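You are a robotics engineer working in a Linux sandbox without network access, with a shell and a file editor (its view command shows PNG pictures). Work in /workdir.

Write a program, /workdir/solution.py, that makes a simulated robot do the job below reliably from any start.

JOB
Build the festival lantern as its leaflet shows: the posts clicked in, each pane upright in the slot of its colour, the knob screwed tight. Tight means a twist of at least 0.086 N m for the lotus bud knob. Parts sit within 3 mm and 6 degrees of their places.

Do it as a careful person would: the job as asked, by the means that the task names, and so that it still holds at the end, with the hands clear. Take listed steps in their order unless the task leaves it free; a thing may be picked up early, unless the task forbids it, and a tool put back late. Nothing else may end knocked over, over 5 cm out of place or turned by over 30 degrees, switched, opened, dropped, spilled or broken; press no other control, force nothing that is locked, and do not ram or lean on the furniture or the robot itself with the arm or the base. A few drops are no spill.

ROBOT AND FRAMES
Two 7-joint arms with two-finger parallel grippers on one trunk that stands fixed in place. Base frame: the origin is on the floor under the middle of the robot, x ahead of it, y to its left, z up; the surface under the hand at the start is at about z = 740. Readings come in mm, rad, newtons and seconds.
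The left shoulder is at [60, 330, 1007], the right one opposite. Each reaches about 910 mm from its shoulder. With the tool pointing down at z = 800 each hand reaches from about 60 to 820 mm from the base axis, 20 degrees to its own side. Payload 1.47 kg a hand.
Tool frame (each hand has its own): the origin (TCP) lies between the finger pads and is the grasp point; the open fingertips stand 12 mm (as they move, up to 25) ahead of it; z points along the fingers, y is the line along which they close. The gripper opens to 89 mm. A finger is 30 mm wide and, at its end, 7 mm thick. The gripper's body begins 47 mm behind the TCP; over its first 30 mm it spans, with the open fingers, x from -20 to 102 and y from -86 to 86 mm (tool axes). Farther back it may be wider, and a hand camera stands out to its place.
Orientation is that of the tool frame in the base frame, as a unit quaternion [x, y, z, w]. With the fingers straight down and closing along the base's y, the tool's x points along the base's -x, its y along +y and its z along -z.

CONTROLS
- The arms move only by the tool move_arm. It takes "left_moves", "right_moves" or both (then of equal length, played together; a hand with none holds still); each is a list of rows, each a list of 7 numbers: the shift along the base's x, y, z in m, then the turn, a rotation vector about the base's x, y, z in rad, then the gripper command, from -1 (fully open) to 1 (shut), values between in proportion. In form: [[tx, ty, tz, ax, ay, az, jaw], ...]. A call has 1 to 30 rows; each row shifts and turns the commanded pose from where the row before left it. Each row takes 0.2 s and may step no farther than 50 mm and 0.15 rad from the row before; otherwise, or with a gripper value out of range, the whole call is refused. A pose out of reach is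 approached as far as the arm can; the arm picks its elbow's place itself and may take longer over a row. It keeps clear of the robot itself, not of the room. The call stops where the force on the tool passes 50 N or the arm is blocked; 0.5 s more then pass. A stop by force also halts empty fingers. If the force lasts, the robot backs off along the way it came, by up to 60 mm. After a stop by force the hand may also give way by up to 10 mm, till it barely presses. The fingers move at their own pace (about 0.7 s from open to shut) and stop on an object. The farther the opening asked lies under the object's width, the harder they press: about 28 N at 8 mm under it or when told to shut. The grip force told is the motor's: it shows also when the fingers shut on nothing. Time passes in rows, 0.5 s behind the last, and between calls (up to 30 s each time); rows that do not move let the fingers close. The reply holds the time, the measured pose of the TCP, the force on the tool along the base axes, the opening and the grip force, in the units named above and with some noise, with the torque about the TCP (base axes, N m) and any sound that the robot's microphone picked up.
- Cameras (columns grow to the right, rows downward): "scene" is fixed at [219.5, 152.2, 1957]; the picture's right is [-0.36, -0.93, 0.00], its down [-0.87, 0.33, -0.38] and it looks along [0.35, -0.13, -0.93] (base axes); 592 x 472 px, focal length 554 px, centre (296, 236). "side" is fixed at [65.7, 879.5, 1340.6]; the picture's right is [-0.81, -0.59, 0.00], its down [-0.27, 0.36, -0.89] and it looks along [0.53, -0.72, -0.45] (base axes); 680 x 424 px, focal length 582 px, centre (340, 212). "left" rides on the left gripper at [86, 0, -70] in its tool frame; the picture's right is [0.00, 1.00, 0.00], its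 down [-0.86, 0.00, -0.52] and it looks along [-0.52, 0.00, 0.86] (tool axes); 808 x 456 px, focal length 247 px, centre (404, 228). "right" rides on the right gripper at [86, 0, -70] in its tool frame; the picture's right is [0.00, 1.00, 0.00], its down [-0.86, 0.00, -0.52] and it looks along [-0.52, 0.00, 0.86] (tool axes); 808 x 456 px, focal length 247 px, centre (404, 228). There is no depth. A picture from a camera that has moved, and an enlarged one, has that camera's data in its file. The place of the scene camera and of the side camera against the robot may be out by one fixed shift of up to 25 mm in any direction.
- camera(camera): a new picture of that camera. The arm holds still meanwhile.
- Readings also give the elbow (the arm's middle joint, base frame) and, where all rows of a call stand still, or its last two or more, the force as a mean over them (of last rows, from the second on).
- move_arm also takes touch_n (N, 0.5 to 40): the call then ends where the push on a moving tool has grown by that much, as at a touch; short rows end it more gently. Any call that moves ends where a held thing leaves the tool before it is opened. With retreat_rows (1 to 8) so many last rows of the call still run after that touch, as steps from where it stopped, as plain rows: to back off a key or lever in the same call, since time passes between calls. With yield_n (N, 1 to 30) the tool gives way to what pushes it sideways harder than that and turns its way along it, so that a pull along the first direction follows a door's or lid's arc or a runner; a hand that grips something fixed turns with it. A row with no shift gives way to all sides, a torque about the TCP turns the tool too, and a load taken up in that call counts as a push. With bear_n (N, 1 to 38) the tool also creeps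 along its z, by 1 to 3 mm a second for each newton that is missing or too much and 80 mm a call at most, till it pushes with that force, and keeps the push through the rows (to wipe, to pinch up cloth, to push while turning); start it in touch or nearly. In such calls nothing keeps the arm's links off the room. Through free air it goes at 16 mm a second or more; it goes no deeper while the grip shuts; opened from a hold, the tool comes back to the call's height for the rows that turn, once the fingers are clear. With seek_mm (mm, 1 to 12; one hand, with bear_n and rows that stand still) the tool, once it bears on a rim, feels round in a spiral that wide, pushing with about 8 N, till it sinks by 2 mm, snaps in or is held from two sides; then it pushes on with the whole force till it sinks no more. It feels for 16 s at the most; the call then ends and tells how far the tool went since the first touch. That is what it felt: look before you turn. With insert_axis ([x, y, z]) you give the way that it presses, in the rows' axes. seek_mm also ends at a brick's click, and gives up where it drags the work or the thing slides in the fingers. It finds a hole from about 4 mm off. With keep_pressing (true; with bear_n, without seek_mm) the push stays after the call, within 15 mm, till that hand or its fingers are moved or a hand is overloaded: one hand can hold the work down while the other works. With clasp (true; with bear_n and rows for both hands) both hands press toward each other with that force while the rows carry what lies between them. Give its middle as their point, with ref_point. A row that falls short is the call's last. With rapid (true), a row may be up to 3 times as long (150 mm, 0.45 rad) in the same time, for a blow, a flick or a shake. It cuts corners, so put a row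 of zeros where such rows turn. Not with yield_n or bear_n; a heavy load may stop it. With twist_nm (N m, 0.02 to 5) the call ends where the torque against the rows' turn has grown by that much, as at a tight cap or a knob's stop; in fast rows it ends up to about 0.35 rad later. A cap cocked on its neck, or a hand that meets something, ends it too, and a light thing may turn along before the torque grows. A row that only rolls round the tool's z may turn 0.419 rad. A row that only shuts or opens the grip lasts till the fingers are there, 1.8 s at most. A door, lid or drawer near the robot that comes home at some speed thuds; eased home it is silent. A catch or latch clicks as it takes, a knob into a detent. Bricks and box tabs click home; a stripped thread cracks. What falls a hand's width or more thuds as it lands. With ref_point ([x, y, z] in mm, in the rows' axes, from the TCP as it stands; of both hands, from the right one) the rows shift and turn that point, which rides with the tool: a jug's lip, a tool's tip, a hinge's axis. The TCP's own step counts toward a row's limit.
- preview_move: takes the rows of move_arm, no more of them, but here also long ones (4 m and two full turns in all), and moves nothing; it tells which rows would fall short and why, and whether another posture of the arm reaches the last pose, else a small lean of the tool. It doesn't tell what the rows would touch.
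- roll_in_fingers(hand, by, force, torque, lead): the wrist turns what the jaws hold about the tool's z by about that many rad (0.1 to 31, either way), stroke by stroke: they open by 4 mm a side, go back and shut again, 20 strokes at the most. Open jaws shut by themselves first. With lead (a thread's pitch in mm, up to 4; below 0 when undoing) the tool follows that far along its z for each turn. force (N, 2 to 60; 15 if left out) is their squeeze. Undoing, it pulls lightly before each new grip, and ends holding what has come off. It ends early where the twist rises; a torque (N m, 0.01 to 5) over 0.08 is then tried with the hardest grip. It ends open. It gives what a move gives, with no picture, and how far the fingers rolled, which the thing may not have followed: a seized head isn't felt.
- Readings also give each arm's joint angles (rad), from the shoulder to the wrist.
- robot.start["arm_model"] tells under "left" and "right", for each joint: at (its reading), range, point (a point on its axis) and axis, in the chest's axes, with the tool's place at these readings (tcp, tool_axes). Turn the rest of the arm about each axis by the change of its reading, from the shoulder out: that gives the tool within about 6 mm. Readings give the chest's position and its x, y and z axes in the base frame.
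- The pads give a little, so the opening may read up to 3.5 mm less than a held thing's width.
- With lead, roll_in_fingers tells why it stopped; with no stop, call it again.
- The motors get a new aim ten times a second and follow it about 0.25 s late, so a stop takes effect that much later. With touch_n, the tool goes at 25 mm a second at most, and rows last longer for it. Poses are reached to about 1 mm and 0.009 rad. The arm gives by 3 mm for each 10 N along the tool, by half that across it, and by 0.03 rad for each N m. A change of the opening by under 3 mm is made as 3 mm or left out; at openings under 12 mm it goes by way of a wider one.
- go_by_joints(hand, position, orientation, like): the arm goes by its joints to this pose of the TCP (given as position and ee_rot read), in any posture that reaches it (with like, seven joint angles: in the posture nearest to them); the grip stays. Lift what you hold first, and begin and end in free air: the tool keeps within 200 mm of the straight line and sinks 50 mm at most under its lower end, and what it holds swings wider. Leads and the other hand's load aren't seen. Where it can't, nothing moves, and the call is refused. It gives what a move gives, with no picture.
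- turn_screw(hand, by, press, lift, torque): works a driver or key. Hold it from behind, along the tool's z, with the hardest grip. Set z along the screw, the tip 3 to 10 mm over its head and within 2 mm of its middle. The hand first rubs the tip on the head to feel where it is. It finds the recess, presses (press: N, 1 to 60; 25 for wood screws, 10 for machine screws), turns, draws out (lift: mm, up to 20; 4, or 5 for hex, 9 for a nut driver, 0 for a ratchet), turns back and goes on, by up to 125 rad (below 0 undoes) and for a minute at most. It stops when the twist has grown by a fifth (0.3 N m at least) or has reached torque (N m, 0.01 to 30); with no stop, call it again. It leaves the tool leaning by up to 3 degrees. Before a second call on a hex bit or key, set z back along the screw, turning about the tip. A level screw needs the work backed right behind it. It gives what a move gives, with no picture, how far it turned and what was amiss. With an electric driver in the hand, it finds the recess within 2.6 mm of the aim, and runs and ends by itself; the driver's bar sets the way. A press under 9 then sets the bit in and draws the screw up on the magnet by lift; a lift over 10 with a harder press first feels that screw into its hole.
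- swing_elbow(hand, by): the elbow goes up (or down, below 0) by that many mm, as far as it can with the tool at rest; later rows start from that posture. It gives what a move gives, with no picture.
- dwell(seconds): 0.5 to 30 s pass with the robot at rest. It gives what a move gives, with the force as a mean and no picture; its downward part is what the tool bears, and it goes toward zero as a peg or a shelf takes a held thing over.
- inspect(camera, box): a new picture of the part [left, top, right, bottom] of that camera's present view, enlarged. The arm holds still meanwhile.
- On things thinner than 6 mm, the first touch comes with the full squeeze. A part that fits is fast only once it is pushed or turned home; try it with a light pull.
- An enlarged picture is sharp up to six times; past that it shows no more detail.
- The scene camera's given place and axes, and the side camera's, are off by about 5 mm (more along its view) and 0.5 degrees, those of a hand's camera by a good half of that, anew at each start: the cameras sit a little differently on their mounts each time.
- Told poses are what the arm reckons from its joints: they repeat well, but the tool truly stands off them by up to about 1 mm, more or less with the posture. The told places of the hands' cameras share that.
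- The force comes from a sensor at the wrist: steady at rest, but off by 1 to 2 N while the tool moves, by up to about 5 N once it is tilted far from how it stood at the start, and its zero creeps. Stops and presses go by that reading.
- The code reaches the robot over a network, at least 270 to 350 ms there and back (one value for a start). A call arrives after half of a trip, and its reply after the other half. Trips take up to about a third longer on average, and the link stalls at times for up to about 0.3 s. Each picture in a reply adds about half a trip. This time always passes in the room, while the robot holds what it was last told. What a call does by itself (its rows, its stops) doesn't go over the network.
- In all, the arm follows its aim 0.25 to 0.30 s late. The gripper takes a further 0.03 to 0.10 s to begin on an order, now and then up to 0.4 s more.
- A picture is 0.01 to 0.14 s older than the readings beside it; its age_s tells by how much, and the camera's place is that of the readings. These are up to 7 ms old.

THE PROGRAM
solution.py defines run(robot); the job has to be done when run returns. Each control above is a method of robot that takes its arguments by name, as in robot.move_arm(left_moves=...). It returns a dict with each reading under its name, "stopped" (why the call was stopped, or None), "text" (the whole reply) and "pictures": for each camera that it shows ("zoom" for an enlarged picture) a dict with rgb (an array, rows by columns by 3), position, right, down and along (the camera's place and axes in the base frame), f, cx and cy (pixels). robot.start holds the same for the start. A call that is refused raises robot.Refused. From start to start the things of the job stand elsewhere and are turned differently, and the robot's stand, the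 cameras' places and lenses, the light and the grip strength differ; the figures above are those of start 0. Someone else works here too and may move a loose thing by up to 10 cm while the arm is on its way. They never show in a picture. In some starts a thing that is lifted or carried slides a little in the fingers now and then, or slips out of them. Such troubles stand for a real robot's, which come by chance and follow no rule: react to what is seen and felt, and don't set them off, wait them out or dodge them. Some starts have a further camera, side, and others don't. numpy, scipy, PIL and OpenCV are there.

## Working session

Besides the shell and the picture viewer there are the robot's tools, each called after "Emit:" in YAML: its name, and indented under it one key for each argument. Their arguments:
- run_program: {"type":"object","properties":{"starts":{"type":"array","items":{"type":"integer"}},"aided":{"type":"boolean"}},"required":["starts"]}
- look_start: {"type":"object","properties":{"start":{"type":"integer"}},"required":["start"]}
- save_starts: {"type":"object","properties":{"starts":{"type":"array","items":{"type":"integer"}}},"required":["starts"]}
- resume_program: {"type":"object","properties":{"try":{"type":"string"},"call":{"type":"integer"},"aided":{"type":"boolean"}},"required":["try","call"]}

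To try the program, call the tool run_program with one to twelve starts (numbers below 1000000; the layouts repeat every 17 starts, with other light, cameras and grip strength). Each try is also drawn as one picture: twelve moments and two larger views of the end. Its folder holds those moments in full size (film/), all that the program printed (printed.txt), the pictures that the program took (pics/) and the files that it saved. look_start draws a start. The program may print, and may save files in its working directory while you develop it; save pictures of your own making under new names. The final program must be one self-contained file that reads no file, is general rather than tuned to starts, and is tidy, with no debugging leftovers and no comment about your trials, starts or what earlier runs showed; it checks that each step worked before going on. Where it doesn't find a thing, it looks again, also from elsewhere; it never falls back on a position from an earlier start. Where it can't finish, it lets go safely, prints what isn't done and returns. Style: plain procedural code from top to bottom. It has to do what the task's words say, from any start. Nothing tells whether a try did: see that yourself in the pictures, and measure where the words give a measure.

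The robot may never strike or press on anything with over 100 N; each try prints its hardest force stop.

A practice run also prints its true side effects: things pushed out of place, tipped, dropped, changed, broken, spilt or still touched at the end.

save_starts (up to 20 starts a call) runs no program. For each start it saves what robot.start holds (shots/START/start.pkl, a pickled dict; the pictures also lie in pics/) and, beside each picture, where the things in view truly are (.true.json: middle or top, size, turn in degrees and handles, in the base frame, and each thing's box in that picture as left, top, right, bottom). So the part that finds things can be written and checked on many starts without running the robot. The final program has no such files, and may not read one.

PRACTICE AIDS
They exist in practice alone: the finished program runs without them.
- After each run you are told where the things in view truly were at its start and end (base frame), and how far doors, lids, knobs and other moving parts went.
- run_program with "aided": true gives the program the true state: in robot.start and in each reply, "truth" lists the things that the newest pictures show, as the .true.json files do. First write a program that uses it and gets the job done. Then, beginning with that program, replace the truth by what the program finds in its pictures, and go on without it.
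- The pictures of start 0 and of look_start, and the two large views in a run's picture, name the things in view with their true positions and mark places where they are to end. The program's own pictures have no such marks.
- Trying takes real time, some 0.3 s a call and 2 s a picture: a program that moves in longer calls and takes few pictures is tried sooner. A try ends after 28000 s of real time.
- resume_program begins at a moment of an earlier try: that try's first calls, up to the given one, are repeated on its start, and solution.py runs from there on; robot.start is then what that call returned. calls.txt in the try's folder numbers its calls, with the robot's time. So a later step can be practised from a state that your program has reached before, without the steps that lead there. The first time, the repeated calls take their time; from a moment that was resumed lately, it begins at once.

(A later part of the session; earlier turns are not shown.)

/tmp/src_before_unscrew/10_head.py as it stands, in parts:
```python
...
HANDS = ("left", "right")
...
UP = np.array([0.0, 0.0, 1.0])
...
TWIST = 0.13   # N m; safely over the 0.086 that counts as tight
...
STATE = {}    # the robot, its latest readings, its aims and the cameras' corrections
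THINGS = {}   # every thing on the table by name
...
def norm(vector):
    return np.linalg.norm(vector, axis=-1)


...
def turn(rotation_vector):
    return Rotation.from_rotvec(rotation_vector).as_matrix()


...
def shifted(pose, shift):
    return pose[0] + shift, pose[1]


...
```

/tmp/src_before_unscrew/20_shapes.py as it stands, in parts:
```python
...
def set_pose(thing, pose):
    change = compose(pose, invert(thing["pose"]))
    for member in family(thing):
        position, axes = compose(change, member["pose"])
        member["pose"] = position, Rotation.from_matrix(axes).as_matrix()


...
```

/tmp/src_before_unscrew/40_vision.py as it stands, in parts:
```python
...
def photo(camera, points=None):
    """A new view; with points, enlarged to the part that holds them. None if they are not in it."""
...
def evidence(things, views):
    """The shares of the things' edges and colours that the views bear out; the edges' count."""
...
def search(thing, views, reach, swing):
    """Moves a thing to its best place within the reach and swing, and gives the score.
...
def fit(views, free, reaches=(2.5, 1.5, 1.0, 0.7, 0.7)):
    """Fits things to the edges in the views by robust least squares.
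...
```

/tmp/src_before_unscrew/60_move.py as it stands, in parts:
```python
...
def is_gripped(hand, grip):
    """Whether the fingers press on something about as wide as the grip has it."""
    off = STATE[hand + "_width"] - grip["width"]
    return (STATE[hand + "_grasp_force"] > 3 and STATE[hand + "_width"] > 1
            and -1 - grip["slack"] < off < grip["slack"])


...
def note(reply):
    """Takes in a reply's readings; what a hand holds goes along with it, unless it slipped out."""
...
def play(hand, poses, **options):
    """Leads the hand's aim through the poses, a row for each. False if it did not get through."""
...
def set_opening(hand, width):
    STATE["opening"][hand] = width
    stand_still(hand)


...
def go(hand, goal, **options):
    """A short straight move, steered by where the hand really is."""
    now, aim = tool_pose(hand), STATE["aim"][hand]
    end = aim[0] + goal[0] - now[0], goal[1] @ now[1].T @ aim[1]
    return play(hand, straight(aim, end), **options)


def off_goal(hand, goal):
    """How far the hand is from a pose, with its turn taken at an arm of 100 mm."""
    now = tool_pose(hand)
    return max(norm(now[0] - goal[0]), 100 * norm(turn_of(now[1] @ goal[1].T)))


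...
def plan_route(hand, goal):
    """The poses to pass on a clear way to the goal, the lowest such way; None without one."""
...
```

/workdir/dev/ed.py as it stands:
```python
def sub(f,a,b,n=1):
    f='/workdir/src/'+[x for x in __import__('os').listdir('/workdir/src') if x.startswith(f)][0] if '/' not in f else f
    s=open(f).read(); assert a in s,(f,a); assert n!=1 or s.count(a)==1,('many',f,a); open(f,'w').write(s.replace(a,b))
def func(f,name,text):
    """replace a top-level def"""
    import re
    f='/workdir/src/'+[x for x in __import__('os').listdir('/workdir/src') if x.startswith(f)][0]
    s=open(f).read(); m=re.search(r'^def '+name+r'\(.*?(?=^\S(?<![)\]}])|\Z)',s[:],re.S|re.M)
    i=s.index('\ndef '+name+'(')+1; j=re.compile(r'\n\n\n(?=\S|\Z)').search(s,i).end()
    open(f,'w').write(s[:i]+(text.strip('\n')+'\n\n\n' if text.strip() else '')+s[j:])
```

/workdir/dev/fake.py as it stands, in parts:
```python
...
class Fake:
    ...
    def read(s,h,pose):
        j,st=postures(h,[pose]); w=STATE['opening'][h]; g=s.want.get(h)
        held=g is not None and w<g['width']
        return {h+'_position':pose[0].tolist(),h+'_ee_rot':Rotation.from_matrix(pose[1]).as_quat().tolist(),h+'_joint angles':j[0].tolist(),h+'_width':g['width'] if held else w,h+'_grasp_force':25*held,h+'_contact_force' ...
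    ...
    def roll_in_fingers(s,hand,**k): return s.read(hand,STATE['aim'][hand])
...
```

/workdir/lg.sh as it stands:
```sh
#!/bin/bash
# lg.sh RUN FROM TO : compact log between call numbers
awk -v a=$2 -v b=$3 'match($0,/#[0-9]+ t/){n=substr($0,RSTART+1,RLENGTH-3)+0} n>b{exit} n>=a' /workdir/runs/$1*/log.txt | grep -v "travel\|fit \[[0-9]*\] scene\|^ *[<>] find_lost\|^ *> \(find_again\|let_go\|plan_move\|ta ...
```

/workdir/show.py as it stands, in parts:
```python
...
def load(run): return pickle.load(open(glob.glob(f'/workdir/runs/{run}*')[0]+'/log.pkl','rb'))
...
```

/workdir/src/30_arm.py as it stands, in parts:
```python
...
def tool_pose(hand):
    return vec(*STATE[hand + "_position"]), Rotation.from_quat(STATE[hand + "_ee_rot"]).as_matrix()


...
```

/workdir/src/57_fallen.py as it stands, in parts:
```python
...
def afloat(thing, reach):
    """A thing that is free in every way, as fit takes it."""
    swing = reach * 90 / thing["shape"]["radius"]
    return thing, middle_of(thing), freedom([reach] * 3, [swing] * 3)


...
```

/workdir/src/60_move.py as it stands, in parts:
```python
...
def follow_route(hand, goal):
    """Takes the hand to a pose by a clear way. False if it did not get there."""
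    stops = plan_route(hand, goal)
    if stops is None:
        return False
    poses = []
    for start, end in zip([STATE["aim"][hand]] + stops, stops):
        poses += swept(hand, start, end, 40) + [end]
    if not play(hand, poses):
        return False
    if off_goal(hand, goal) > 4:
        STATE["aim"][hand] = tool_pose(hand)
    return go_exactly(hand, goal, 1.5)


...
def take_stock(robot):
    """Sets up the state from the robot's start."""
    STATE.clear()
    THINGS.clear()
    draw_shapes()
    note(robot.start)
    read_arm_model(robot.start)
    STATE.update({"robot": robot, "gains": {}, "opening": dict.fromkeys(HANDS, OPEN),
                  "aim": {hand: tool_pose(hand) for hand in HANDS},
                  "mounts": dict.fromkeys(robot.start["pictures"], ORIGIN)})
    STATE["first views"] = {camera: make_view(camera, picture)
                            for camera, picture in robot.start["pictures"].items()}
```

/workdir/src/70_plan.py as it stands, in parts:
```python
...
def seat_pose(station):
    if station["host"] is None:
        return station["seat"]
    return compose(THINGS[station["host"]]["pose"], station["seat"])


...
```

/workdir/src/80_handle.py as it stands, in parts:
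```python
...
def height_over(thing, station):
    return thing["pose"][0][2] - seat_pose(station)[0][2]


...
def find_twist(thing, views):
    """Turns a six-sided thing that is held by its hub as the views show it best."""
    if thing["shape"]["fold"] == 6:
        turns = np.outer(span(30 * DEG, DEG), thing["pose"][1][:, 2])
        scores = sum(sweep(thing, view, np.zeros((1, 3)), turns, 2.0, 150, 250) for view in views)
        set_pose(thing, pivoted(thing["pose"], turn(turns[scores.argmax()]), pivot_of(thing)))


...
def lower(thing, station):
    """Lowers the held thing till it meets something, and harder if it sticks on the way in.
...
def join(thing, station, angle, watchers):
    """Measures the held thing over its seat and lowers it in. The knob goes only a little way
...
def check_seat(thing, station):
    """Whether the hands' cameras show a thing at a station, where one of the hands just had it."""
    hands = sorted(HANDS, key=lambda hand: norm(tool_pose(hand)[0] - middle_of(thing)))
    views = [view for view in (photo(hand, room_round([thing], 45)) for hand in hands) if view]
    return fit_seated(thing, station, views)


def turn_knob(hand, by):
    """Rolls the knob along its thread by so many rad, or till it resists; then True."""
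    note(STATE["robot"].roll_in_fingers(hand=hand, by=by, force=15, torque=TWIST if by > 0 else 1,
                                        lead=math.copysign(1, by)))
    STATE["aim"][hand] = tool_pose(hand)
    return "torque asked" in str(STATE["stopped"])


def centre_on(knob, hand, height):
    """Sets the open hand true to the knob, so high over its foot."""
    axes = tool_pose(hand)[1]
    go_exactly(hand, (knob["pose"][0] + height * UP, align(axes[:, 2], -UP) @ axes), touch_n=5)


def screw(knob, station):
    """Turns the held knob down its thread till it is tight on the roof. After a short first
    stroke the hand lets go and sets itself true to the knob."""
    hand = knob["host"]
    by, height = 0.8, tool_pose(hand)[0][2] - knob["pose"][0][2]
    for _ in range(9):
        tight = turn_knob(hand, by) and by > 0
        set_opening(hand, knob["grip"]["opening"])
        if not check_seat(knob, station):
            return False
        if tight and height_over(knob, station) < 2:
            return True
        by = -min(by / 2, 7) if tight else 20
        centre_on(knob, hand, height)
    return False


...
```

```bash
cd /workdir && python3 - <<'E'
import re,glob
src=''.join(open(f).read() for f in sorted(glob.glob('src/*.py')))
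for n in 'fit_seated find_seated in_holder afloat resting panes_stand firm_family evidence merit_of sweep search make_station photo room_round borne_out'.split():
    m=re.search(r'^def '+n+r'\(.*?(?=^\S)',src,re.S|re.M); print(m.group(0).rstrip()+'\n')
E
W=200 ./lg.sh 036_start3 1228 1262 | cut -c1-170
```

```text
def fit_seated(thing, station, views):
    """Fits a thing that should be at a station, and what carries it. False if it is not there.
    The knob may be anywhere up its thread."""
    fold, fits = thing["shape"]["fold"], []
    turned = heading((seat_pose(station)[1].T @ thing["pose"][1])[:, 0])
    turned -= wrap(turned, 2 * math.pi / fold) if fold else 0
    for gap in (0, 2, 4, 6) if thing["kind"] == "knob" else (0,):
        set_pose(thing, compose(seat_pose(station), (gap * UP, spin(turned))))
        thing.update(host=station["host"], station=station, lost=False)
        find_lean(thing, views)
        thing["host"] = None
        fit(views, [resting(root_of(THINGS[station["host"]]), 2.0), in_holder(thing)])
        fits.append((evidence([thing], views)[0], thing["pose"]))
    set_pose(thing, max(fits, key=lambda pair: pair[0])[1])
    there = borne_out([thing], views)
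    thing.update(host=station["host"] if there else None, lost=not there)
    if there:
        level_out(root_of(thing))
    return there

#1229 t2789 l25 [574.9 194.6 969. ] F [-1.9 3.9 -0.8] T [-390 -70 430] w 88.9 0.0 
#1231 t2796 l30 [482.9 619.1 1026.1] F [-0.1 2. -1.3] T [-360 0 10] w 88.9 0.0 
#1232 t2799 l8 [418.9 699.5 1039.9] F [0.2 1.7 -1.6] T [-280 40 10] w 88.9 0.0 
< look_round [view:scene view:side view:right view:right view:right view:left] 
fit [93, 94, 95, 96, 97, 98, 99] scene base [484.7 -47.3 740. ] yaw 7.0 z [-0. -0.] moved [-0. -1. 0.] 0.3deg ev 0.70 0.69 1247
fit [100, 101, 102, 103, 104, 105, 106] scene base [484.3 -47.8 739.6] yaw 6.9 z [0. -0.] moved [-0.4 -0.5 -0.4] 0.1deg ev 0.71 0.68 1248
fit [100, 101, 102, 103, 104, 105, 106] scene pane 1 [539.8 -4.3 758. ] yaw 127.2 z [0.8 1. ] moved [-0.2 1.3 0. ] 1.3deg ev 0.54 0.40 689
fit [107, 108, 109, 110, 111, 112, 113] scene base [484.9 -47.4 739.7] yaw 6.9 z [0. 0.] moved [0.2 -0.1 -0.3] 0.1deg ev 0.73 0.68 1248
fit [107, 108, 109, 110, 111, 112, 113] scene pane 1 [540.5 -6.2 758. ] yaw 126.9 z [5.4 3.9] moved [0.4 -0.6 -0. ] 0.2deg ev 0.92 0.43 921
fit [114, 115, 116, 117, 118, 119, 120] scene base [484.7 -47.3 739.7] yaw 7.0 z [0. 0.] moved [0. 0. -0.3] 0.1deg ev 0.72 0.68 1265
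fit [114, 115, 116, 117, 118, 119, 120] scene pane 1 [540.6 -6. 758. ] yaw 127.7 z [-5.3 -4.1] moved [0.6 -0.4 -0. ] 0.7deg ev 0.50 0.38 497
fit [121, 122, 123, 124, 125, 126, 127] scene base [484.9 -47.7 739.9] yaw 6.9 z [0. -0.] moved [0.2 -0.4 -0.1] 0.1deg ev 0.72 0.68 1247
fit [121, 122, 123, 124, 125, 126, 127] scene pane 2 [420.9 -20.2 758. ] yaw -119.4 z [-2.3 1.2] moved [-0. 0.1 -0. ] 6.9deg ev 0.42 0.18 183
fit [128, 129, 130, 131, 132, 133, 134] scene base [484.6 -47.7 739.7] yaw 7.0 z [0. -0.] moved [-0.1 -0.4 -0.3] 0.0deg ev 0.72 0.68 1247
fit [128, 129, 130, 131, 132, 133, 134] scene pane 2 [421. -21.1 758. ] yaw -113.3 z [-5.6 2.6] moved [0.1 -0.8 0. ] 0.6deg ev 0.47 0.09 172
fit [135, 136, 137, 138, 139, 140, 141] scene base [484.5 -47.5 739.7] yaw 6.9 z [0. -0.] moved [-0.2 -0.2 -0.3] 0.1deg ev 0.73 0.68 1243
fit [135, 136, 137, 138, 139, 140, 141] scene pane 2 [421.2 -21.5 757.9] yaw -112.4 z [6.3 -2.6] moved [0.3 -1.2 -0.1] 0.6deg ev 0.56 0.19 126
fit [142, 143, 144, 145, 146, 147, 148] scene base [484.8 -47.4 740.1] yaw 6.9 z [0. 0.] moved [0. -0.1 0.1] 0.1deg ev 0.72 0.68 1287
fit [142, 143, 144, 145, 146, 147, 148] scene pane 3 [492.4 -116.8 758. ] yaw 6.5 z [0.3 0.2] moved [-0.8 -0.7 0. ] 0.6deg ev 0.83 0.70 1198
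fit [149, 150, 151, 152, 153, 154, 155] scene base [485.1 -47.6 740.1] yaw 6.9 z [0. 0.] moved [0.4 -0.3 0.1] 0.1deg ev 0.71 0.68 1254
fit [149, 150, 151, 152, 153, 154, 155] scene pane 3 [493.3 -117.1 758.1] yaw 7.1 z [1.7 -5.9] moved [0.1 -1. 0.1] 1.1deg ev 0.64 0.67 1279
fit [156, 157, 158, 159, 160, 161, 162] scene base [485. -47.5 739.8] yaw 6.8 z [0. -0.] moved [0.2 -0.2 -0.2] 0.3deg ev 0.71 0.68 1300
fit [156, 157, 158, 159, 160, 161, 162] scene pane 3 [492.5 -117. 758.1] yaw 6.5 z [-0.4 6.6] moved [-0.7 -0.9 0.1] 0.7deg ev 0.58 0.68 945
fit [163, 164, 165, 166, 167, 168, 169] scene base [484.8 -47.4 740.1] yaw 6.9 z [0. 0.] moved [0.1 -0.1 0.1] 0.2deg ev 0.70 0.68 1286
fit [163, 164, 165, 166, 167, 168, 169] scene pane 4 [477.1 22.1 758. ] yaw -173.6 z [0.2 0.1] moved [0.8 0.6 -0. ] 0.7deg ev 0.77 0.60 655
fit [170, 171, 172, 173, 174, 175, 176] scene base [484.8 -47.1 739.9] yaw 7.0 z [0. -0.] moved [0.1 0.2 -0.1] 0.0deg ev 0.70 0.68 1292
fit [170, 171, 172, 173, 174, 175, 176] scene pane 4 [476.7 20.5 758.1] yaw -173.3 z [-0.7 6.9] moved [0.5 -1. 0.1] 0.4deg ev 0.48 0.57 721
fit [177, 178, 179, 180, 181, 182, 183] scene base [484.8 -47. 739.8] yaw 6.9 z [0. 0.] moved [0.1 0.3 -0.2] 0.1deg ev 0.70 0.68 1300
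fit [177, 178, 179, 180, 181, 182, 183] scene pane 4 [477.7 21.3 757.9] yaw -174.3 z [0.1 -6.2] moved [1.4 -0.2 -0.1] 1.5deg ev 0.51 0.56 491
fit [184, 185, 186, 187, 188, 189, 190] scene base [485.3 -47.2 739.9] yaw 6.9 z [0. -0.] moved [0.6 0.1 -0.1] 0.1deg ev 0.72 0.68 1306
fit [184, 185, 186, 187, 188, 189, 190] scene pane 5 [430.1 -90.7 757.9] yaw -54.4 z [0.7 0.5] moved [0.7 -1.7 -0.1] 1.6deg ev 0.62 0.71 438
fit [191, 192, 193, 194, 195, 196, 197] scene base [484.7 -47.6 739.8] yaw 6.9 z [0. -0.] moved [0. -0.3 -0.2] 0.1deg ev 0.69 0.68 1297
fit [191, 192, 193, 194, 195, 196, 197] scene pane 5 [429.9 -89.8 758. ] yaw -52.5 z [-5.8 -4.3] moved [0.5 -0.8 -0. ] 0.7deg ev 0.48 0.67 870
fit [198, 199, 200, 201, 202, 203, 204] scene base [484.9 -47.8 739.7] yaw 7.0 z [-0. -0.] moved [0.2 -0.5 -0.3] 0.1deg ev 0.71 0.69 1327
fit [198, 199, 200, 201, 202, 203, 204] scene pane 5 [429.8 -90.1 758. ] yaw -53.3 z [5.6 3.6] moved [0.4 -1.1 0. ] 0.5deg ev 0.54 0.54 425
fit [205, 206, 207, 208, 209, 210, 211] scene base [484.7 -47.2 740. ] yaw 6.9 z [0. 0.] moved [-0.1 0.1 -0. ] 0.2deg ev 0.71 0.69 1339
fit [205, 206, 207, 208, 209, 210, 211] scene pane 6 [547.9 -75.4 757.9] yaw 65.5 z [0.3 0. ] moved [-0.6 -1. -0.1] 1.5deg ev 0.83 0.57 694
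fit [212, 213, 214, 215, 216, 217, 218] scene base [484.9 -47.5 739.9] yaw 6.9 z [0. -0.] moved [0.2 -0.2 -0.1] 0.1deg ev 0.71 0.69 1329
fit [212, 213, 214, 215, 216, 217, 218] scene pane 6 [548.3 -76.1 758. ] yaw 67.5 z [6.1 -2.6] moved [-0.2 -1.8 -0. ] 0.5deg ev 0.58 0.50 1139
fit [219, 220, 221, 222, 223, 224, 225] scene base [484.7 -47.6 739.7] yaw 7.0 z [0. 0.] moved [-0.1 -0.3 -0.3] 0.0deg ev 0.70 0.68 1340
fit [219, 220, 221, 222, 223, 224, 225] scene pane 6 [548.8 -74.8 758.1] yaw 67.4 z [-6.1 2.2] moved [0.2 -0.5 0.1] 0.5deg ev 0.60 0.53 608
< panes_stand False (15s)
> open_lantern
> grasp knob left grip0/26.6 1.31
#1233 t2819 l24 [484.3 -44.7 1030.1] F [-0.3 1.6 -1.5] T [-270 -40 10] w 41.6 0.0 
fit [226] left base [485.2 -46.7 740.3] yaw 7.2 z [-0.1 -0.1] moved [-0.6 0.7 0.3] 0.2deg ev 0.00 0.00 0
fit [227] left knob [485.7 -47.2 938.4] yaw -115.3 z [1.8 -1.4] moved [0.4 -0.4 2.1] 2.5deg ev 0.85 0.77 137
< look_at True 
#1235 t2821 l1 [488.1 -50. 1027.7] F [-0.5 1.7 -1.3] T [-290 -60 10] w 41.6 0.1 
#1236 t2824 l2 T5 [486.8 -46.9 966.5] F [-0.3 1.5 -1.2] T [-250 -30 20] w 41.6 0.0 
#1237 t2826 l1 T5 [486.6 -48. 966.7] F [-0.3 1.6 -1. ] T [-270 -30 20] w 41.6 0.0 
#1238 t2827 l1 T5 [486.8 -48.2 966.6] F [-0.2 1.5 -1.1] T [-250 -20 20] w 41.6 0.1 
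#1239 t2829 l1 [486.8 -48. 966.7] F [-0.2 1.7 -1.1] T [-260 -40 20] w 26.4 27.1 
< grasp True 
< take_hold left 
> unscrew knob @roof
#1240 t2897 roll_in_fingers l0 {'by': -20, 'force': 15, 'torque': 1, 'lead': -1.0} [487.7 -47.1 969.6] F [-0.3 2.1 -1.1] T [-340 -30 30] w 39.2 0.0 fingers rolled: -15.18
#1241 t2898 l1 [487.7 -47.2 969.7] F [-0.3 2. -1.3] T [-330 -20 20] w 42.5 0.0 
> check_seat knob @roof
> fit_seated knob @roof [view:left view:right]
fit [228, 229] left base [486.6 -44.7 739.8] yaw 7.0 z [-0. -0.3] moved [1.4 2. -0.2] 0.3deg ev 0.00 0.00 0
fit [228, 229] left knob [485.9 -49.3 932. ] yaw 35.0 z [2.2 -0.7] moved [1.5 -2.9 -4. ] 2.3deg ev 0.57 0.71 157
fit [230, 231] left base [486.6 -43.7 740.1] yaw 7.1 z [0.1 -0.3] moved [-0.1 1. 0.3] 0.1deg ev 0.00 0.00 0
fit [230, 231] left knob [486.9 -45.8 936.6] yaw 34.8 z [0. 0.3] moved [1. -1. -1.1] 0.3deg ev 0.94 0.72 191
fit [232, 233] left base [486.4 -43.3 740.3] yaw 7.1 z [0.1 -0.4] moved [-0.2 0.3 0.2] 0.1deg ev 0.00 0.00 0
fit [232, 233] left knob [486.9 -45.8 936.7] yaw 34.8 z [0. 0.3] moved [0.6 -1.8 -3.4] 0.4deg ev 0.95 0.72 190
fit [234, 235] left base [486.2 -43.3 740.3] yaw 7.1 z [0.2 -0.4] moved [-0.2 0. -0. ] 0.1deg ev 0.00 0.00 0
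fit [234, 235] left knob [486.8 -45.6 937. ] yaw 34.8 z [0.3 0.2] moved [0.5 -1.8 -5.3] 0.3deg ev 0.94 0.70 191
< fit_seated True 
< check_seat True 
#1244 t2901 l1 T5 [487.4 -45.9 965.6] F [-0.3 1.8 -1.5] T [-290 -50 20] w 42.5 0.1 
#1245 t2902 l1 T5 [487.7 -46. 964.1] F [-0.2 1.6 -1.5] T [-270 -20 10] w 42.5 0.1 
#1246 t2904 l1 T5 [487.7 -46. 964.2] F [-0.2 1.6 -1.7] T [-270 0 10] w 42.5 0.2 
#1247 t2980 roll_in_fingers l0 {'by': -20, 'force': 15, 'torque': 1, 'lead': -1.0} [486.8 -45.4 967.3] F [-0.3 1.9 -1.3] T [-320 -30 20] w 38.5 0.1 fingers rolled: -15.70
#1248 t2981 l1 [486.8 -45.4 967.4] F [-0.4 1.9 -1.3] T [-320 -40 20] w 41.1 0.1 
> check_seat knob @roof
> fit_seated knob @roof [view:left view:right]
fit [236, 237] left base [486.3 -42.6 740.2] yaw 7.3 z [0.2 -0.4] moved [0.1 0.6 0.2] 0.2deg ev 0.00 0.00 0
fit [236, 237] left knob [486.2 -43.9 938.6] yaw 34.8 z [0.5 0. ] moved [-0.1 0. 2.6] 0.2deg ev 0.71 0.67 191
fit [238, 239] left base [486.3 -42.5 740.3] yaw 7.2 z [0.2 -0.4] moved [-0.1 0.1 0.1] 0.0deg ev 0.00 0.00 0
fit [238, 239] left knob [486.9 -45.7 938.9] yaw 35.0 z [-0. 0.3] moved [0.4 -2.4 0.7] 0.6deg ev 0.97 0.68 191
fit [240, 241] left base [486.2 -42.4 740.3] yaw 7.2 z [0.2 -0.5] moved [-0.1 0.2 0. ] 0.0deg ev 0.00 0.00 0
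fit [240, 241] left knob [486.9 -45.6 939. ] yaw 35.0 z [-0. 0.3] moved [0.4 -2.4 -1.3] 0.6deg ev 0.97 0.68 191
fit [242, 243] left base [486.2 -42.3 740.3] yaw 7.3 z [0.2 -0.5] moved [0. 0. 0.] 0.1deg ev 0.00 0.00 0
fit [242, 243] left knob [486.9 -45.6 939. ] yaw 35.0 z [-0. 0.3] moved [0.4 -2.4 -3.3] 0.6deg ev 0.96 0.68 191
< fit_seated True 
< check_seat True 
#1251 t2984 l1 T5 [486.6 -45.4 967.7] F [-0.3 1.9 -1.3] T [-320 -30 20] w 41.1 0.0 
#1252 t3030 roll_in_fingers l0 {'by': -20, 'force': 15, 'torque': 1, 'lead': -1.0} [486.3 -46.2 974. ] F [-0.2 2.2 -1.5] T [-370 -20 10] w 25.5 27.5 it has come off its t
#1253 t3032 l1 T6 [485.9 -46.2 999.6] F [-0.1 2.1 -1.5] T [-340 10 20] w 25.5 27.9 
< unscrew True 
> put_back knob [@None @None @None @None]
> put knob @None 0.00
#1254 t3040 l28 [540.3 330. 802.6] F [0. 2. -1.1] T [-340 0 20] w 25.5 27.7 
> lower knob @None
#1255 t3044 l19 T3 [540.3 330.2 766.9] F [-0.4 1.8 -0.2] T [-330 -10 10] w 25.5 28.0 
< lower True 
< put True 
> release knob @None left
#1256 t3046 l1 [540.2 330.2 766.8] F [-0.1 2. -1.4] T [-340 0 10] w 41.1 0.1 
#1257 t3047 l2 [539.9 330.3 832. ] F [-0.1 2.3 -1.4] T [-380 -20 10] w 41.1 0.0 
fit [244] left knob [540. 330.5 740.1] yaw -78.4 z [0. 0.] moved [-0.2 0.2 0.1] 0.0deg ev 0.91 0.74 145
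< look_at True 
< release True 
< put_back None 
> bring roof [@None @None @None @None]
< plan_move [@None left grip0/36 5.24 0.00] 
> grasp roof left grip0/36 5.24
#1260 t3053 l17 [487. -44. 1012.3] F [-0.2 2.3 -1.6] T [-370 -10 10] w 51.3 0.1 
fit [249] left base [486. -46.2 740.2] yaw 7.5 z [-0. -0.] moved [-0.2 0.1 0.2] 0.2deg ev 0.00 0.00 0
fit [250] left roof [485.3 -45.7 892.4] yaw 7.2 z [0.2 0.1] moved [0.1 0. 0.2] 0.1deg ev 0.95 0.87 400
< look_at True 
#1262 t3056 l1 [486.1 -44.8 1007.2] F [-0.4 2.2 -1.3] T [-360 -50 20] w 51.3 0.0 Traceback (most recent call last):
  File "<stdin>", line 4, in <module>
AttributeError: 'NoneType' object has no attribute 'group'
```

```bash
cd /workdir && cat > dev/fn.py <<'E'
import re,glob,sys
src=''.join(open(f).read() for f in sorted(glob.glob('/workdir/src/*.py')))+'\n#'
for n in sys.argv[1:]:
    m=re.search(r'^def '+n+r'\(.*?(?=^[^\s)])',src,re.S|re.M); print(m.group(0).rstrip()+'\n' if m else n+' ?')
E
python3 dev/fn.py in_holder afloat resting panes_stand look_round firm_family family evidence merit_of sweep search make_station photo room_round borne_out level_out set_pose fit; cat dev/ed.py
```

```text
def in_holder(thing):
    """A part that stands in a hole or slot with some play, as fit takes it."""
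    shifts, turns = {"pane": ([2.5, 0.7, 0.3], [1.5, 0.3, 1.2]),
                     "knob": ([1.5, 1.5, 2.0], [1.0, 1.0, 0.01]),
                     }.get(thing["kind"], ([0.7, 0.7, 0.3], [2.0, 2.0, 0.01]))
    return thing, thing["pose"][0], freedom(shifts, turns, thing["pose"][1])

def afloat(thing, reach):
    """A thing that is free in every way, as fit takes it."""
    swing = reach * 90 / thing["shape"]["radius"]
    return thing, middle_of(thing), freedom([reach] * 3, [swing] * 3)

def resting(thing, reach=6.0):
    """A thing that is free only to shift and turn on what it stands on, as fit takes it."""
    yaw = 0.01 if is_upright(thing["pose"]) and not thing["shape"]["fold"] else 8
    return thing, middle_of(thing), freedom([reach, reach, 0.3], [0.08, 0.08, yaw])

def panes_stand():
    """Whether views from round the covered lantern show all panes upright. Frame and roof have
    play, so the base is measured without them."""
    base, frame = THINGS["base"], THINGS["frame"]
    views = look_round(base["pose"][0], (260, 340), (900, 970), (0.7, 1.1))
    set_pose(base, at_rest(base, base["pose"]))
    for post in of_kind("post"):
        set_pose(post, seat_pose(post["station"]))
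    search(base, views, 8, 0.06)
    found, frame["host"] = base["pose"], None
    fit(views, [resting(base, 1.5)])
    set_pose(base, at_rest(base, base["pose"]))
    for pane in of_kind("pane"):
        find_tip(pane, views)
    set_pose(base, found)
    frame["host"] = "base"
    return max(map(lean_of, of_kind("pane"))) < DEG

def look_round(spot, aways=(70, 200, 330), levels=(990, 1070), leans=(0.2, 0.7)):
    """Views from many sides of what lies round a spot on the table."""
    around, rays = spot + grid(span(130, 65), span(130, 65), (5, 130)), [np.zeros(3)]
    for hand in HANDS:
        park(hand)
    views = [photo(camera, around) for camera in fixed_cameras()]
    for hand, count in zip(sorted(HANDS, key=lambda hand: norm(spot - shoulder(hand))), (3, 2)):
        tree, lens = obstacles(hand), lens_of(hand)
        options = viewpoints(hand, spot, tree, aways, levels, leans)
        for _ in range(count):
            ranked = []
            for pose, awkward in options:
                view = lens_at(lens, pose)
                ray = view["told"][0] - spot
                novelty = min(norm(unit(ray) - np.array(rays)).min(), 0.7)
                ranked.append((norm(ray) / 600 + 0.4 * awkward - 1.5 * novelty
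                               - in_sight(view, around, []).mean(), pose))
            if go_and_look(hand, ranked, tree):
                views.append(photo(hand, around))
                rays.append(unit(lens_of(hand)["told"][0] - spot))
        park(hand)
    return [view for view in views if view]

def firm_family(thing):
    """The same without the panes that it carries, for they may tip at any time."""
    return [member for member in family(thing) if member is thing or member["kind"] != "pane"]

def family(thing):
    """The thing with all that it carries."""
    return [thing] + [member for rider in riders(thing["name"]) for member in family(rider)]

def evidence(things, views):
    """The shares of the things' edges and colours that the views bear out; the edges' count."""
    found, alike = [np.zeros(0)], [np.zeros(0)]
    for view in views:
        points, normals = edges_in_sight(view, things, 400)
        dots, colours = dots_in_sight(view, things, 200)
        if len(points) < 8 or not len(dots):
            continue
        offsets, seen = edge_offsets(view, points, normals, 1.0)
        found.append(seen & (np.abs(offsets) < 0.45 + 0.5 * pixel_size(view, points)))
        tints = chroma(sample(view["rgb"], project(view, dots)))
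        alike += [likeness(tints[colours == c], COLOUR_NAMES[c]) for c in set(colours)]
    found, alike = np.concatenate(found), np.concatenate(alike)
    return (found.mean(), alike.mean(), len(found)) if len(found) else (0.0, 0.0, 0)

def merit_of(thing, views):
    """How well the views agree with a thing as it is posed, for choosing between poses."""
    still = np.zeros((1, 3))
    return evidence(firm_family(thing), views)[0] + np.mean(
        [sweep(thing, view, still, still, 1.0, 150, 250) for view in views])

def sweep(thing, view, shifts, turns, step, most_dots, most_edges=0):
    """Scores the thing at each shift and each turn about its pivot."""
    start, pivot = thing["pose"], pivot_of(thing)
    members = family(thing) if step > 1.2 else firm_family(thing)
    shrink = shrink_for(view, middle_of(thing), step)
    scores = np.zeros((len(turns), len(shifts)))
    for row, rotation in zip(scores, turns):
        set_pose(thing, pivoted(start, turn(rotation), pivot))
        dots, colours = dots_in_sight(view, members, most_dots)
        for colour in set(colours):
            pixels = project(view, dots[colours == colour] + shifts[:, None])
            row += sample_map(view, COLOUR_NAMES[colour], shrink, pixels).sum(1) / (len(dots) + 5)
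        if thing["host"] is None:
            pixels = project(view, surround(view, members, 3 + step) + shifts[:, None])
            row += 0.4 * (sample_map(view, "wood", shrink, pixels).mean(1) - 1)
        if most_edges:
            points, normals = edges_in_sight(view, members, most_edges)
            x, y = across_edges(view, normals).T
            field = sample_map(view, "edges", shrink, project(view, points + shifts[:, None]))
            row += (field * np.c_[x * x - y * y, 2 * x * y]).sum((1, 2)) / (len(points) + 10)
    set_pose(thing, start)
    return scores

def search(thing, views, reach, swing):
    """Moves a thing to its best place within the reach and swing, and gives the score.

    A resting thing moves in the table's plane, a held one in that of the finger pads."""
    radius, fold, axes = thing["shape"]["radius"], thing["shape"]["fold"], LEVEL
    if thing["host"] in HANDS:
        axes = tool_pose(thing["host"])[1][:, [2, 0, 1]]
    elif is_upright(thing["pose"]):
        swing = min(swing, math.pi / fold) if fold else 0.0
    finest = max(1.0, 0.7 * pixel_size(views[0], middle_of(thing)))
    while True:
        step = max(reach / 11, swing * radius / 28, finest)
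        shifts = grid(span(reach, step), span(reach, step), [0]) @ axes.T
        turns = np.outer(span(swing, 2 * step / radius), axes[:, 2])
        scores = np.mean([sweep(thing, view, shifts, turns, step, 150, 250) for view in views], 0)
        row, column = np.unravel_index(scores.argmax(), scores.shape)
        set_pose(thing, shifted(pivoted(thing["pose"], turn(turns[row]), pivot_of(thing)),
                                shifts[column]))
        if step <= finest:
            return scores.max()
        reach, swing = min(reach, 2 * step), min(swing, 4 * step / radius)

def make_station(host, seat, entry, rise, size, short=1.5, foot=0.0, steepest=180):
    """A seat on a host. A part meets it at the height entry and is clear of all at rise. Its own
    mouth is foot over its origin; size is half the joint's width. A touch that comes short of the
    seat by less than short counts as being in. steepest limits the tilt of the grip."""
    return {"host": host, "seat": seat, "entry": entry, "rise": rise, "size": size, "foot": foot,
            "mouth": entry + foot, "short": short, "steepest": steepest, "poor views": []}

def photo(camera, points=None):
    """A new view; with points, enlarged to the part that holds them. None if they are not in it."""
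    if points is None:
        return make_view(camera, STATE["robot"].camera(camera=camera)["pictures"][camera])
    lens = lens_of(camera)
    size = vec(*lens["rgb"].shape[1::-1])
    pixels = project(lens, points)
    low, high = np.clip(pixels.min(0), 0, size), np.clip(pixels.max(0), 0, size)
    if (high - low).min() < 4:
        return None
    half = np.maximum((high - low) / 2 + 3, size / 12)
    box = np.r_[np.maximum((low + high) / 2 - half, 0), np.minimum((low + high) / 2 + half, size)]
    reply = STATE["robot"].inspect(camera=camera, box=[int(edge) for edge in box])
    return make_view(camera, reply["pictures"]["zoom"])

def room_round(things, margin):
    """Points that enclose the things with a margin."""
    skin = skin_of(things)
    return (skin[thinned(len(skin), 300), None] + margin * np.r_[LEVEL, -LEVEL]).reshape(-1, 3)

def borne_out(things, views):
    edges, colours, count = evidence(things, views)
    return count >= 20 and edges > 0.45 and colours > 0.25 and edges + colours > 0.9

def level_out(thing):
    """Sets a thing and its riders to the heights at which they must rest, if they are near them.
    The arm knows heights better than pictures tell them."""
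    rest = seat_pose(thing["station"]) if thing["host"] else at_rest(thing, thing["pose"])
    drop = thing["pose"][0][2] - rest[0][2]
    if abs(drop) < 1.5:
        set_pose(thing, shifted(thing["pose"], -drop * UP))
    for rider in riders(thing["name"]):
        level_out(rider)

def set_pose(thing, pose):
    change = compose(pose, invert(thing["pose"]))
    for member in family(thing):
        position, axes = compose(change, member["pose"])
        member["pose"] = position, Rotation.from_matrix(axes).as_matrix()

def fit(views, free, reaches=(2.5, 1.5, 1.0, 0.7, 0.7)):
    """Fits things to the edges in the views by robust least squares.

    free lists (thing, pivot, freedom); each thing's riders go with it. Each view may be a little
    off as well, the first hand's least. Gives the covariance of the things' poses."""
    weights = [weight for _, _, weight in free]
    for view in views:
        shift, angle = (0.8, 0.15) if view["camera"] in HANDS else (2.0, 0.1)
        if view["camera"] == views[0]["camera"] in HANDS:
            shift, angle = 0.1, 0.03
        weights.append(freedom([shift] * 3, [angle] * 3))
        view["error"] = ORIGIN
    prior = np.zeros((6 * len(weights), 6 * len(weights)))
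    for k, weight in enumerate(weights):
        prior[6 * k:6 * k + 6, 6 * k:6 * k + 6] = weight
    pivots = [carry(invert(thing["pose"]), pivot) for thing, pivot, _ in free]
    moved = np.zeros(len(prior))
    for reach in reaches:
        matrix, pull = prior.copy(), -prior @ moved
        for (v, view), (k, (thing, _, _)) in itertools.product(enumerate(views), enumerate(free)):
            points, normals = edges_in_sight(view, firm_family(thing), 500)
            if len(points) < 8:
                continue
            offsets, seen = edge_offsets(view, points, normals, reach)
            eye, size = eye_of(view), pixel_size(view, points)
            rows = np.zeros((len(points), len(weights), 6))
            rows[:, k] = np.c_[normals, np.cross(points - carry(thing["pose"], pivots[k]), normals)]
            rows[:, len(free) + v] = -np.c_[normals @ eye[1],
                                            np.cross(points - eye[0], normals) @ eye[1]]
            rows = rows.reshape(len(points), -1)
            trust = seen / (1 + (offsets / np.maximum(0.5 * reach, 0.5 * size)) ** 2)
            trust *= min(0.5, 60 / len(points)) / (0.2 ** 2 + (0.4 * size) ** 2)
            matrix += rows.T * trust @ rows
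            pull += rows.T @ (trust * offsets)
        step = np.linalg.solve(matrix, pull)
        moved += step
        changes = [(change[:3], turn(change[3:])) for change in step.reshape(-1, 6)]
        for (thing, _, _), pivot, (shift, rotation) in zip(free, pivots, changes):
            pose = pivoted(thing["pose"], rotation, carry(thing["pose"], pivot))
            set_pose(thing, shifted(pose, shift))
        for view, change in zip(views, changes[len(free):]):
            view["error"] = compose(view["error"], change)
    return np.linalg.inv(matrix)[:6 * len(free), :6 * len(free)]

def sub(f,a,b,n=1):
    f='/workdir/src/'+[x for x in __import__('os').listdir('/workdir/src') if x.startswith(f)][0] if '/' not in f else f
    s=open(f).read(); assert a in s,(f,a); assert n!=1 or s.count(a)==1,('many',f,a); open(f,'w').write(s.replace(a,b))
def func(f,name,text):
    """replace a top-level def"""
    import re
    f='/workdir/src/'+[x for x in __import__('os').listdir('/workdir/src') if x.startswith(f)][0]
    s=open(f).read(); m=re.search(r'^def '+name+r'\(.*?(?=^\S(?<![)\]}])|\Z)',s[:],re.S|re.M)
    i=s.index('\ndef '+name+'(')+1; j=re.compile(r'\n\n\n(?=\S|\Z)').search(s,i).end()
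    open(f,'w').write(s[:i]+(text.strip('\n')+'\n\n\n' if text.strip() else '')+s[j:])
```

```bash
cd /workdir && cat runs/039_start74/pics/976_zoom.json | head -c 600; python3 - <<'E'
import json, cv2, numpy as np
P='runs/039_start74/pics/'
for n in (880,901,915,926,930,937,943,950,954,976,983):
    try: j=json.load(open(f'{P}{n}_zoom.json')); im=cv2.imread(f'{P}{n}_zoom.png')
    except Exception as e: continue
    pos,r,d,a=[np.array(j[k]) for k in ('position','right','down','along')]
    f=j.get('f') or j.get('focal'); cx,cy=j['cx'],j['cy']
    best=[]
    b,g,rr=[im[...,k].astype(float) for k in range(3)]
    red=cv2.GaussianBlur(((g<0.45*rr)&(b<0.45*rr)&(rr>50)).astype(np.float32),(0,0),1.5)
    for x0 in np.arange(455,500,1.5):
      for y0 in np.arange(0,40,1.5):
        R=np.linspace(30,95,14); z=np.interp(R,[18,100],[924,896])
        yaw=np.radians(np.arange(0,60,1.0))[:,None,None]+np.radians(np.arange(6)*60)[None,:,None]
        p=np.stack(np.broadcast_arrays(x0+R*np.cos(yaw),y0+R*np.sin(yaw),z),-1)-pos
        u=(p@r)/(p@a)*f+cx; v=(p@d)/(p@a)*f+cy
        ok=(u>0)&(u<im.shape[1]-1)&(v>0)&(v<im.shape[0]-1)
        s=np.where(ok,red[v.clip(0,im.shape[0]-1).astype(int),u.clip(0,im.shape[1]-1).astype(int)],0).sum((1,2))
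        best.append((s.max(),x0,y0,s.argmax()))
    print(n,[round(float(x),1) for x in max(best)])
E
```

```text
{"position": [573.9, 49.9, 1102.3], "right": [0.5364, -0.8432, -0.037], "down": [-0.7273, -0.484, 0.4866], "along": [-0.4282, -0.2341, -0.8729], "f": 722.5, "cx": 444.9, "cy": 251.4, "age_s": 0.109}880 [31.9, 498.5, 10.5, 41.0]
901 [0.0, 498.5, 39.0, 0.0]
926 [15.3, 497.0, 16.5, 43.0]
930 [12.8, 494.0, 0.0, 44.0]
937 [21.2, 498.5, 6.0, 43.0]
943 [22.4, 498.5, 7.5, 39.0]
950 [32.3, 498.5, 12.0, 34.0]
954 [45.9, 497.0, 12.0, 33.0]
976 [33.9, 498.5, 15.0, 33.0]
983 [22.9, 494.0, 10.5, 35.0]
```

```bash
cd /workdir && cp -r src /tmp/src_v14 && cp -r src data/src_v14 && python3 - <<'E'
exec(open('dev/ed.py').read())
func('80','turn_knob','''
def turn_knob(knob, hand, by, **options):
    """Rolls the knob along its thread by so many rad, or till it resists; then True."""
    note(STATE["robot"].roll_in_fingers(hand=hand, by=by, force=15, torque=TWIST if by > 0 else 1,
                                        **options))
    STATE["aim"][hand] = tool_pose(hand)
    knob["turned"] = max(knob["turned"] + STATE["fingers rolled"], 0.0)
    return "torque asked" in str(STATE["stopped"])
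''')
sub('80','tight = turn_knob(hand, by) and by > 0','tight = turn_knob(knob, hand, by, lead=math.copysign(1, by)) and by > 0')
func('80','unscrew','''
def roof_stays(hand):
    """Whether a hand that has pulled at the knob sees the roof still in its seat."""
    roof, view, fits = THINGS["roof"], photo(hand), []
    seat, axes = seat_pose(roof["station"])[0], roof["pose"][1]
    for height in (0, 3, 6):
        set_pose(roof, (seat + height * UP, axes))
        find_twist(roof, [view])
        fit([view], [afloat(roof, 3.0)])
        fits.append((evidence([roof], [view])[0], height_over(roof, roof["station"])))
    set_pose(roof, (seat, axes))
    return max(fits)[1] < 2.5


def unscrew(knob, station):
    """Turns the held knob up its thread and lifts it off. False if the hand is left without it.
    A pull may lift roof and frame too, so the hand pulls only on the last turn."""
    hand, grip = knob["host"], knob["grip"]
    squeeze, height = STATE["opening"][hand], tool_pose(hand)[0][2] - knob["pose"][0][2]
    for _ in range(12):
        if knob["turned"] > 6:
            turn_knob(knob, hand, -min(knob["turned"] - 4, 20))
        else:
            turn_knob(knob, hand, -10, lead=-1)
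        if is_gripped(hand, grip):
            knob.update(host=hand, lost=False)
            STATE["opening"][hand] = squeeze
            if roof_stays(hand) and go(hand, shifted(tool_pose(hand), station["rise"] * UP),
                                       touch_n=6):
                return knob["host"] == hand
            lower(knob, station)
        set_opening(hand, grip["opening"])
        if not check_seat(knob, station):
            return False
        centre_on(knob, hand, height)
    return False
''')
sub('60','''    """Takes the hand to a pose by a clear way. False if it did not get there."""
    stops = plan_route(hand, goal)
''','''    """Takes the hand to a pose by a clear way. False if it did not get there. For a while after
    it has bumped into something, it feels its way."""
    stops, STATE["stopped"] = plan_route(hand, goal), None
''')
sub('60','''    if not play(hand, poses):
        return False
    if off_goal(hand, goal) > 4:''','''    wary = {"touch_n": 10} if STATE["time"] < STATE["wary until"][hand] else {}
    if not play(hand, poses, **wary):
        if re.search("force on the tool|blocked", str(STATE["stopped"])):
            STATE["wary until"][hand] = STATE["time"] + 90
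        return False
    if off_goal(hand, goal) > 4:''')
sub('60','''                  "aim": {hand: tool_pose(hand) for hand in HANDS},
''','''                  "aim": {hand: tool_pose(hand) for hand in HANDS},
                  "wary until": dict.fromkeys(HANDS, 0.0),
''')
E
head -30 src/10_head.py; python3 dev/fn.py list_things add_thing make_thing; grep -n '"failures"' src/*.py | head -3; grep -h "passed its limit\|was blocked" runs/0[23]*/log.txt | cut -c1-330 | head -20
```

```text
"""Builds the festival lantern in the order of its leaflet.

Lengths are in mm and angles in rad. A pose is a pair (position, axes). Each thing is found by
fitting its known shape to the pictures, and is looked at again before it is taken or joined.
"""
import itertools
import math

import cv2
import numpy as np
from scipy.ndimage import gaussian_filter
from scipy.optimize import least_squares, linear_sum_assignment
from scipy.spatial import ConvexHull, cKDTree
from scipy.spatial.transform import Rotation

HANDS = ("left", "right")
SIDE = {"left": 1.0, "right": -1.0}
TABLE = 740.0
OPEN = 89.0
DEG = math.pi / 180
UP = np.array([0.0, 0.0, 1.0])
LEVEL = np.eye(3)
ORIGIN = (np.zeros(3), LEVEL)
SITE = np.array([510.0, 0.0, TABLE])   # where both hands reach all round the lantern
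TWIST = 0.13   # N m; safely over the 0.086 that counts as tight
PANE_ORDER = ("orange", "blue", "green", "yellow", "red", "purple")

STATE = {}    # the robot, its latest readings, its aims and the cameras' corrections
THINGS = {}   # every thing on the table by name

def list_things():
    for kind in ("leaflet", "base", "roof", "frame", "rack", "block", "drum", "lamp", "knob"):
        add_thing(kind, kind)
    for k, (hole, slot) in enumerate(zip(BLOCK_HOLES, RACK_SLOTS)):
        for kind, holder, seat in (("post", "block", hole), ("pane", "rack", slot)):
            thing = add_thing(f"{kind} {k + 1}", kind, seat, holder)
            thing["station"] = holder_station(holder, seat)

def add_thing(name, kind, pose=ORIGIN, host=None, colour=None):
    """A thing counts as lost till it is seen. Its host is the thing or hand that carries it."""
    THINGS[name] = {"name": name, "kind": kind, "shape": SHAPES[kind], "pose": pose,
                    "host": host, "colour": colour, "lost": True, "failures": [],
                    "station": None, "stations": []}
    return THINGS[name]

make_thing ?
src/20_shapes.py:188:                    "host": host, "colour": colour, "lost": True, "failures": [],
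src/70_plan.py:97:    lots, own, grips = np.random.default_rng(len(thing["failures"])), thing["pose"][1], []
src/70_plan.py:164:        cost, turns = grip["cost"] + 0.8 * thing["failures"].count((hand, grip["cost"])), []
    #1742 t4012  r1  [ 531.8 -437.3  818.9] F [-1.1  0.7  5.1] T [ 20 210 -20] w 25.9 23.1 stopped in row 1 (right hand): the force on the tool passed its limit at 56 N (the readings are from after the stop); the commanded pose is now the measured one stops so far: 1, the hardest at 56 N | stopped in row 1 (right hand): the forc
    #1744 t4015  r1  [ 481.6 -319.7  819.2] F [-0.1 -0.2  3.5] T [130 320  20] w 25.9 22.7 stopped in row 1 (right hand): the force on the tool passed its limit at 58 N (the readings are from after the stop); the commanded pose is now the measured one stops so far: 2, the hardest at 58 N | stopped in row 1 (right hand): the forc
    #1383 t3200  l1  [547.3 330.1 819.2] F [-0.5 -0.7 16.7] T [ 120 -140   60] w 25.5 27.8 stopped in row 1 (left hand): the force on the tool passed its limit at 74 N (the readings are from after the stop); the commanded pose is now the measured one stops so far: 1, the hardest at 74 N | stopped in row 1 (left hand): the force 
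    #1385 t3203  l1  [538.9 460.7 819.3] F [ 5.3 -6.3 18.3] T [ 200 -100  -10] w 25.5 27.5 stopped in row 1 (left hand): the force on the tool passed its limit at 70 N (the readings are from after the stop); the commanded pose is now the measured one stops so far: 2, the hardest at 74 N | stopped in row 1 (left hand): the force 
   #961 t2702  r1  [ 528.1 -228.9  766.7] F [-1.8 -0.8  3.9] T [ 230 -230   30] w 50.0 0.4 stopped in row 1 (right hand): the force on the tool passed its limit at 50 N (the readings are from after the stop); the commanded pose is now the measured one stops so far: 1, the hardest at 50 N | stopped in row 1 (right hand): the forc
    #1841 t3717  l1  [ 541.4 -190.1  873.6] F [-1.6  0.4  3.6] T [ 100 -180   80] w 24.4 21.2 stopped in row 1 (left hand): the arm was blocked (hand on something outside); the commanded pose is now the measured one stops so far: 1 | stopped in row 1 (left hand): the arm was blocked (hand on something outside); the commanded pos
    #1874 t3844  l1  [ 539.8 -184.5  872.4] F [-1.6  0.1  1.8] T [  70 -120   60] w 34.4 1.4 stopped in row 1 (left hand): the force on the tool passed its limit at 54 N (the readings are from after the stop); the commanded pose is now the measured one stops so far: 2, the hardest at 54 N | stopped in row 1 (left hand): the forc
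    #1878 t3849  l1  [ 538.6 -185.7  873. ] F [-1.7  0.6  3.5] T [  90 -250   90] w 25.2 16.5 stopped in row 1 (left hand): the arm was blocked (hand on something outside); the commanded pose is now the measured one stops so far: 3, the hardest at 54 N | stopped in row 1 (left hand): the arm was blocked (hand on something outsid
    #1886 t3861  l1  [ 536.9 -205.   874.4] F [-0.7  0.1  2.2] T [  40 -140  -20] w 25.2 16.0 stopped in row 1 (left hand): the arm was blocked (hand on something outside); the commanded pose is now the measured one stops so far: 4, the hardest at 54 N | stopped in row 1 (left hand): the arm was blocked (hand on something outsid
```

```bash
cd /workdir && python3 - <<'E'
import re,glob,numpy as np
out=[]
for f in glob.glob('runs/0[23]*/log.txt'):
    for l in open(f):
        m=re.match(r'\s*#(\d+) t\d+\s+([lr])(\d+)\s+\[([^\]]*)\] F \[([^\]]*)\]',l)
        if m and int(m[3])>=5:
            F=np.array(m[5].split(),float); out.append((np.linalg.norm(F),f.split('/')[1],m[1],m[4]))
out.sort(reverse=True); print(len(out)); [print(round(o[0],1),*o[1:]) for o in out[:14]]
E
```

```text
13880
43.3 027_start1 1741  531.3 -436.7  819.1
42.5 027_start1 1743  481.8 -320.1  819.1
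40.2 027_start9 1384 539.5 460.2 819.3
39.2 027_start9 1382 547.2 330.1 819.3
26.4 028_start13 1885  537.1 -202.9  873.5
21.4 027_start4 1441  551.1 -359.   816. 
21.1 028_start13 1872  539.4 -183.5  876.3
19.9 028_start13 1839  540.9 -188.5  875.9
15.6 021_start7 92  575.7 -191.7  898.3
12.4 028_start5 1180  631.2 -240.   886.3
6.9 029_start41 1162 478.3 262.4 899.8
6.5 029_start41 1166 581.8 258.2 900.2
5.8 027_start4 988  572.4 -105.  1001.9
5.7 029_start41 728 602.4 133.  930.5
```

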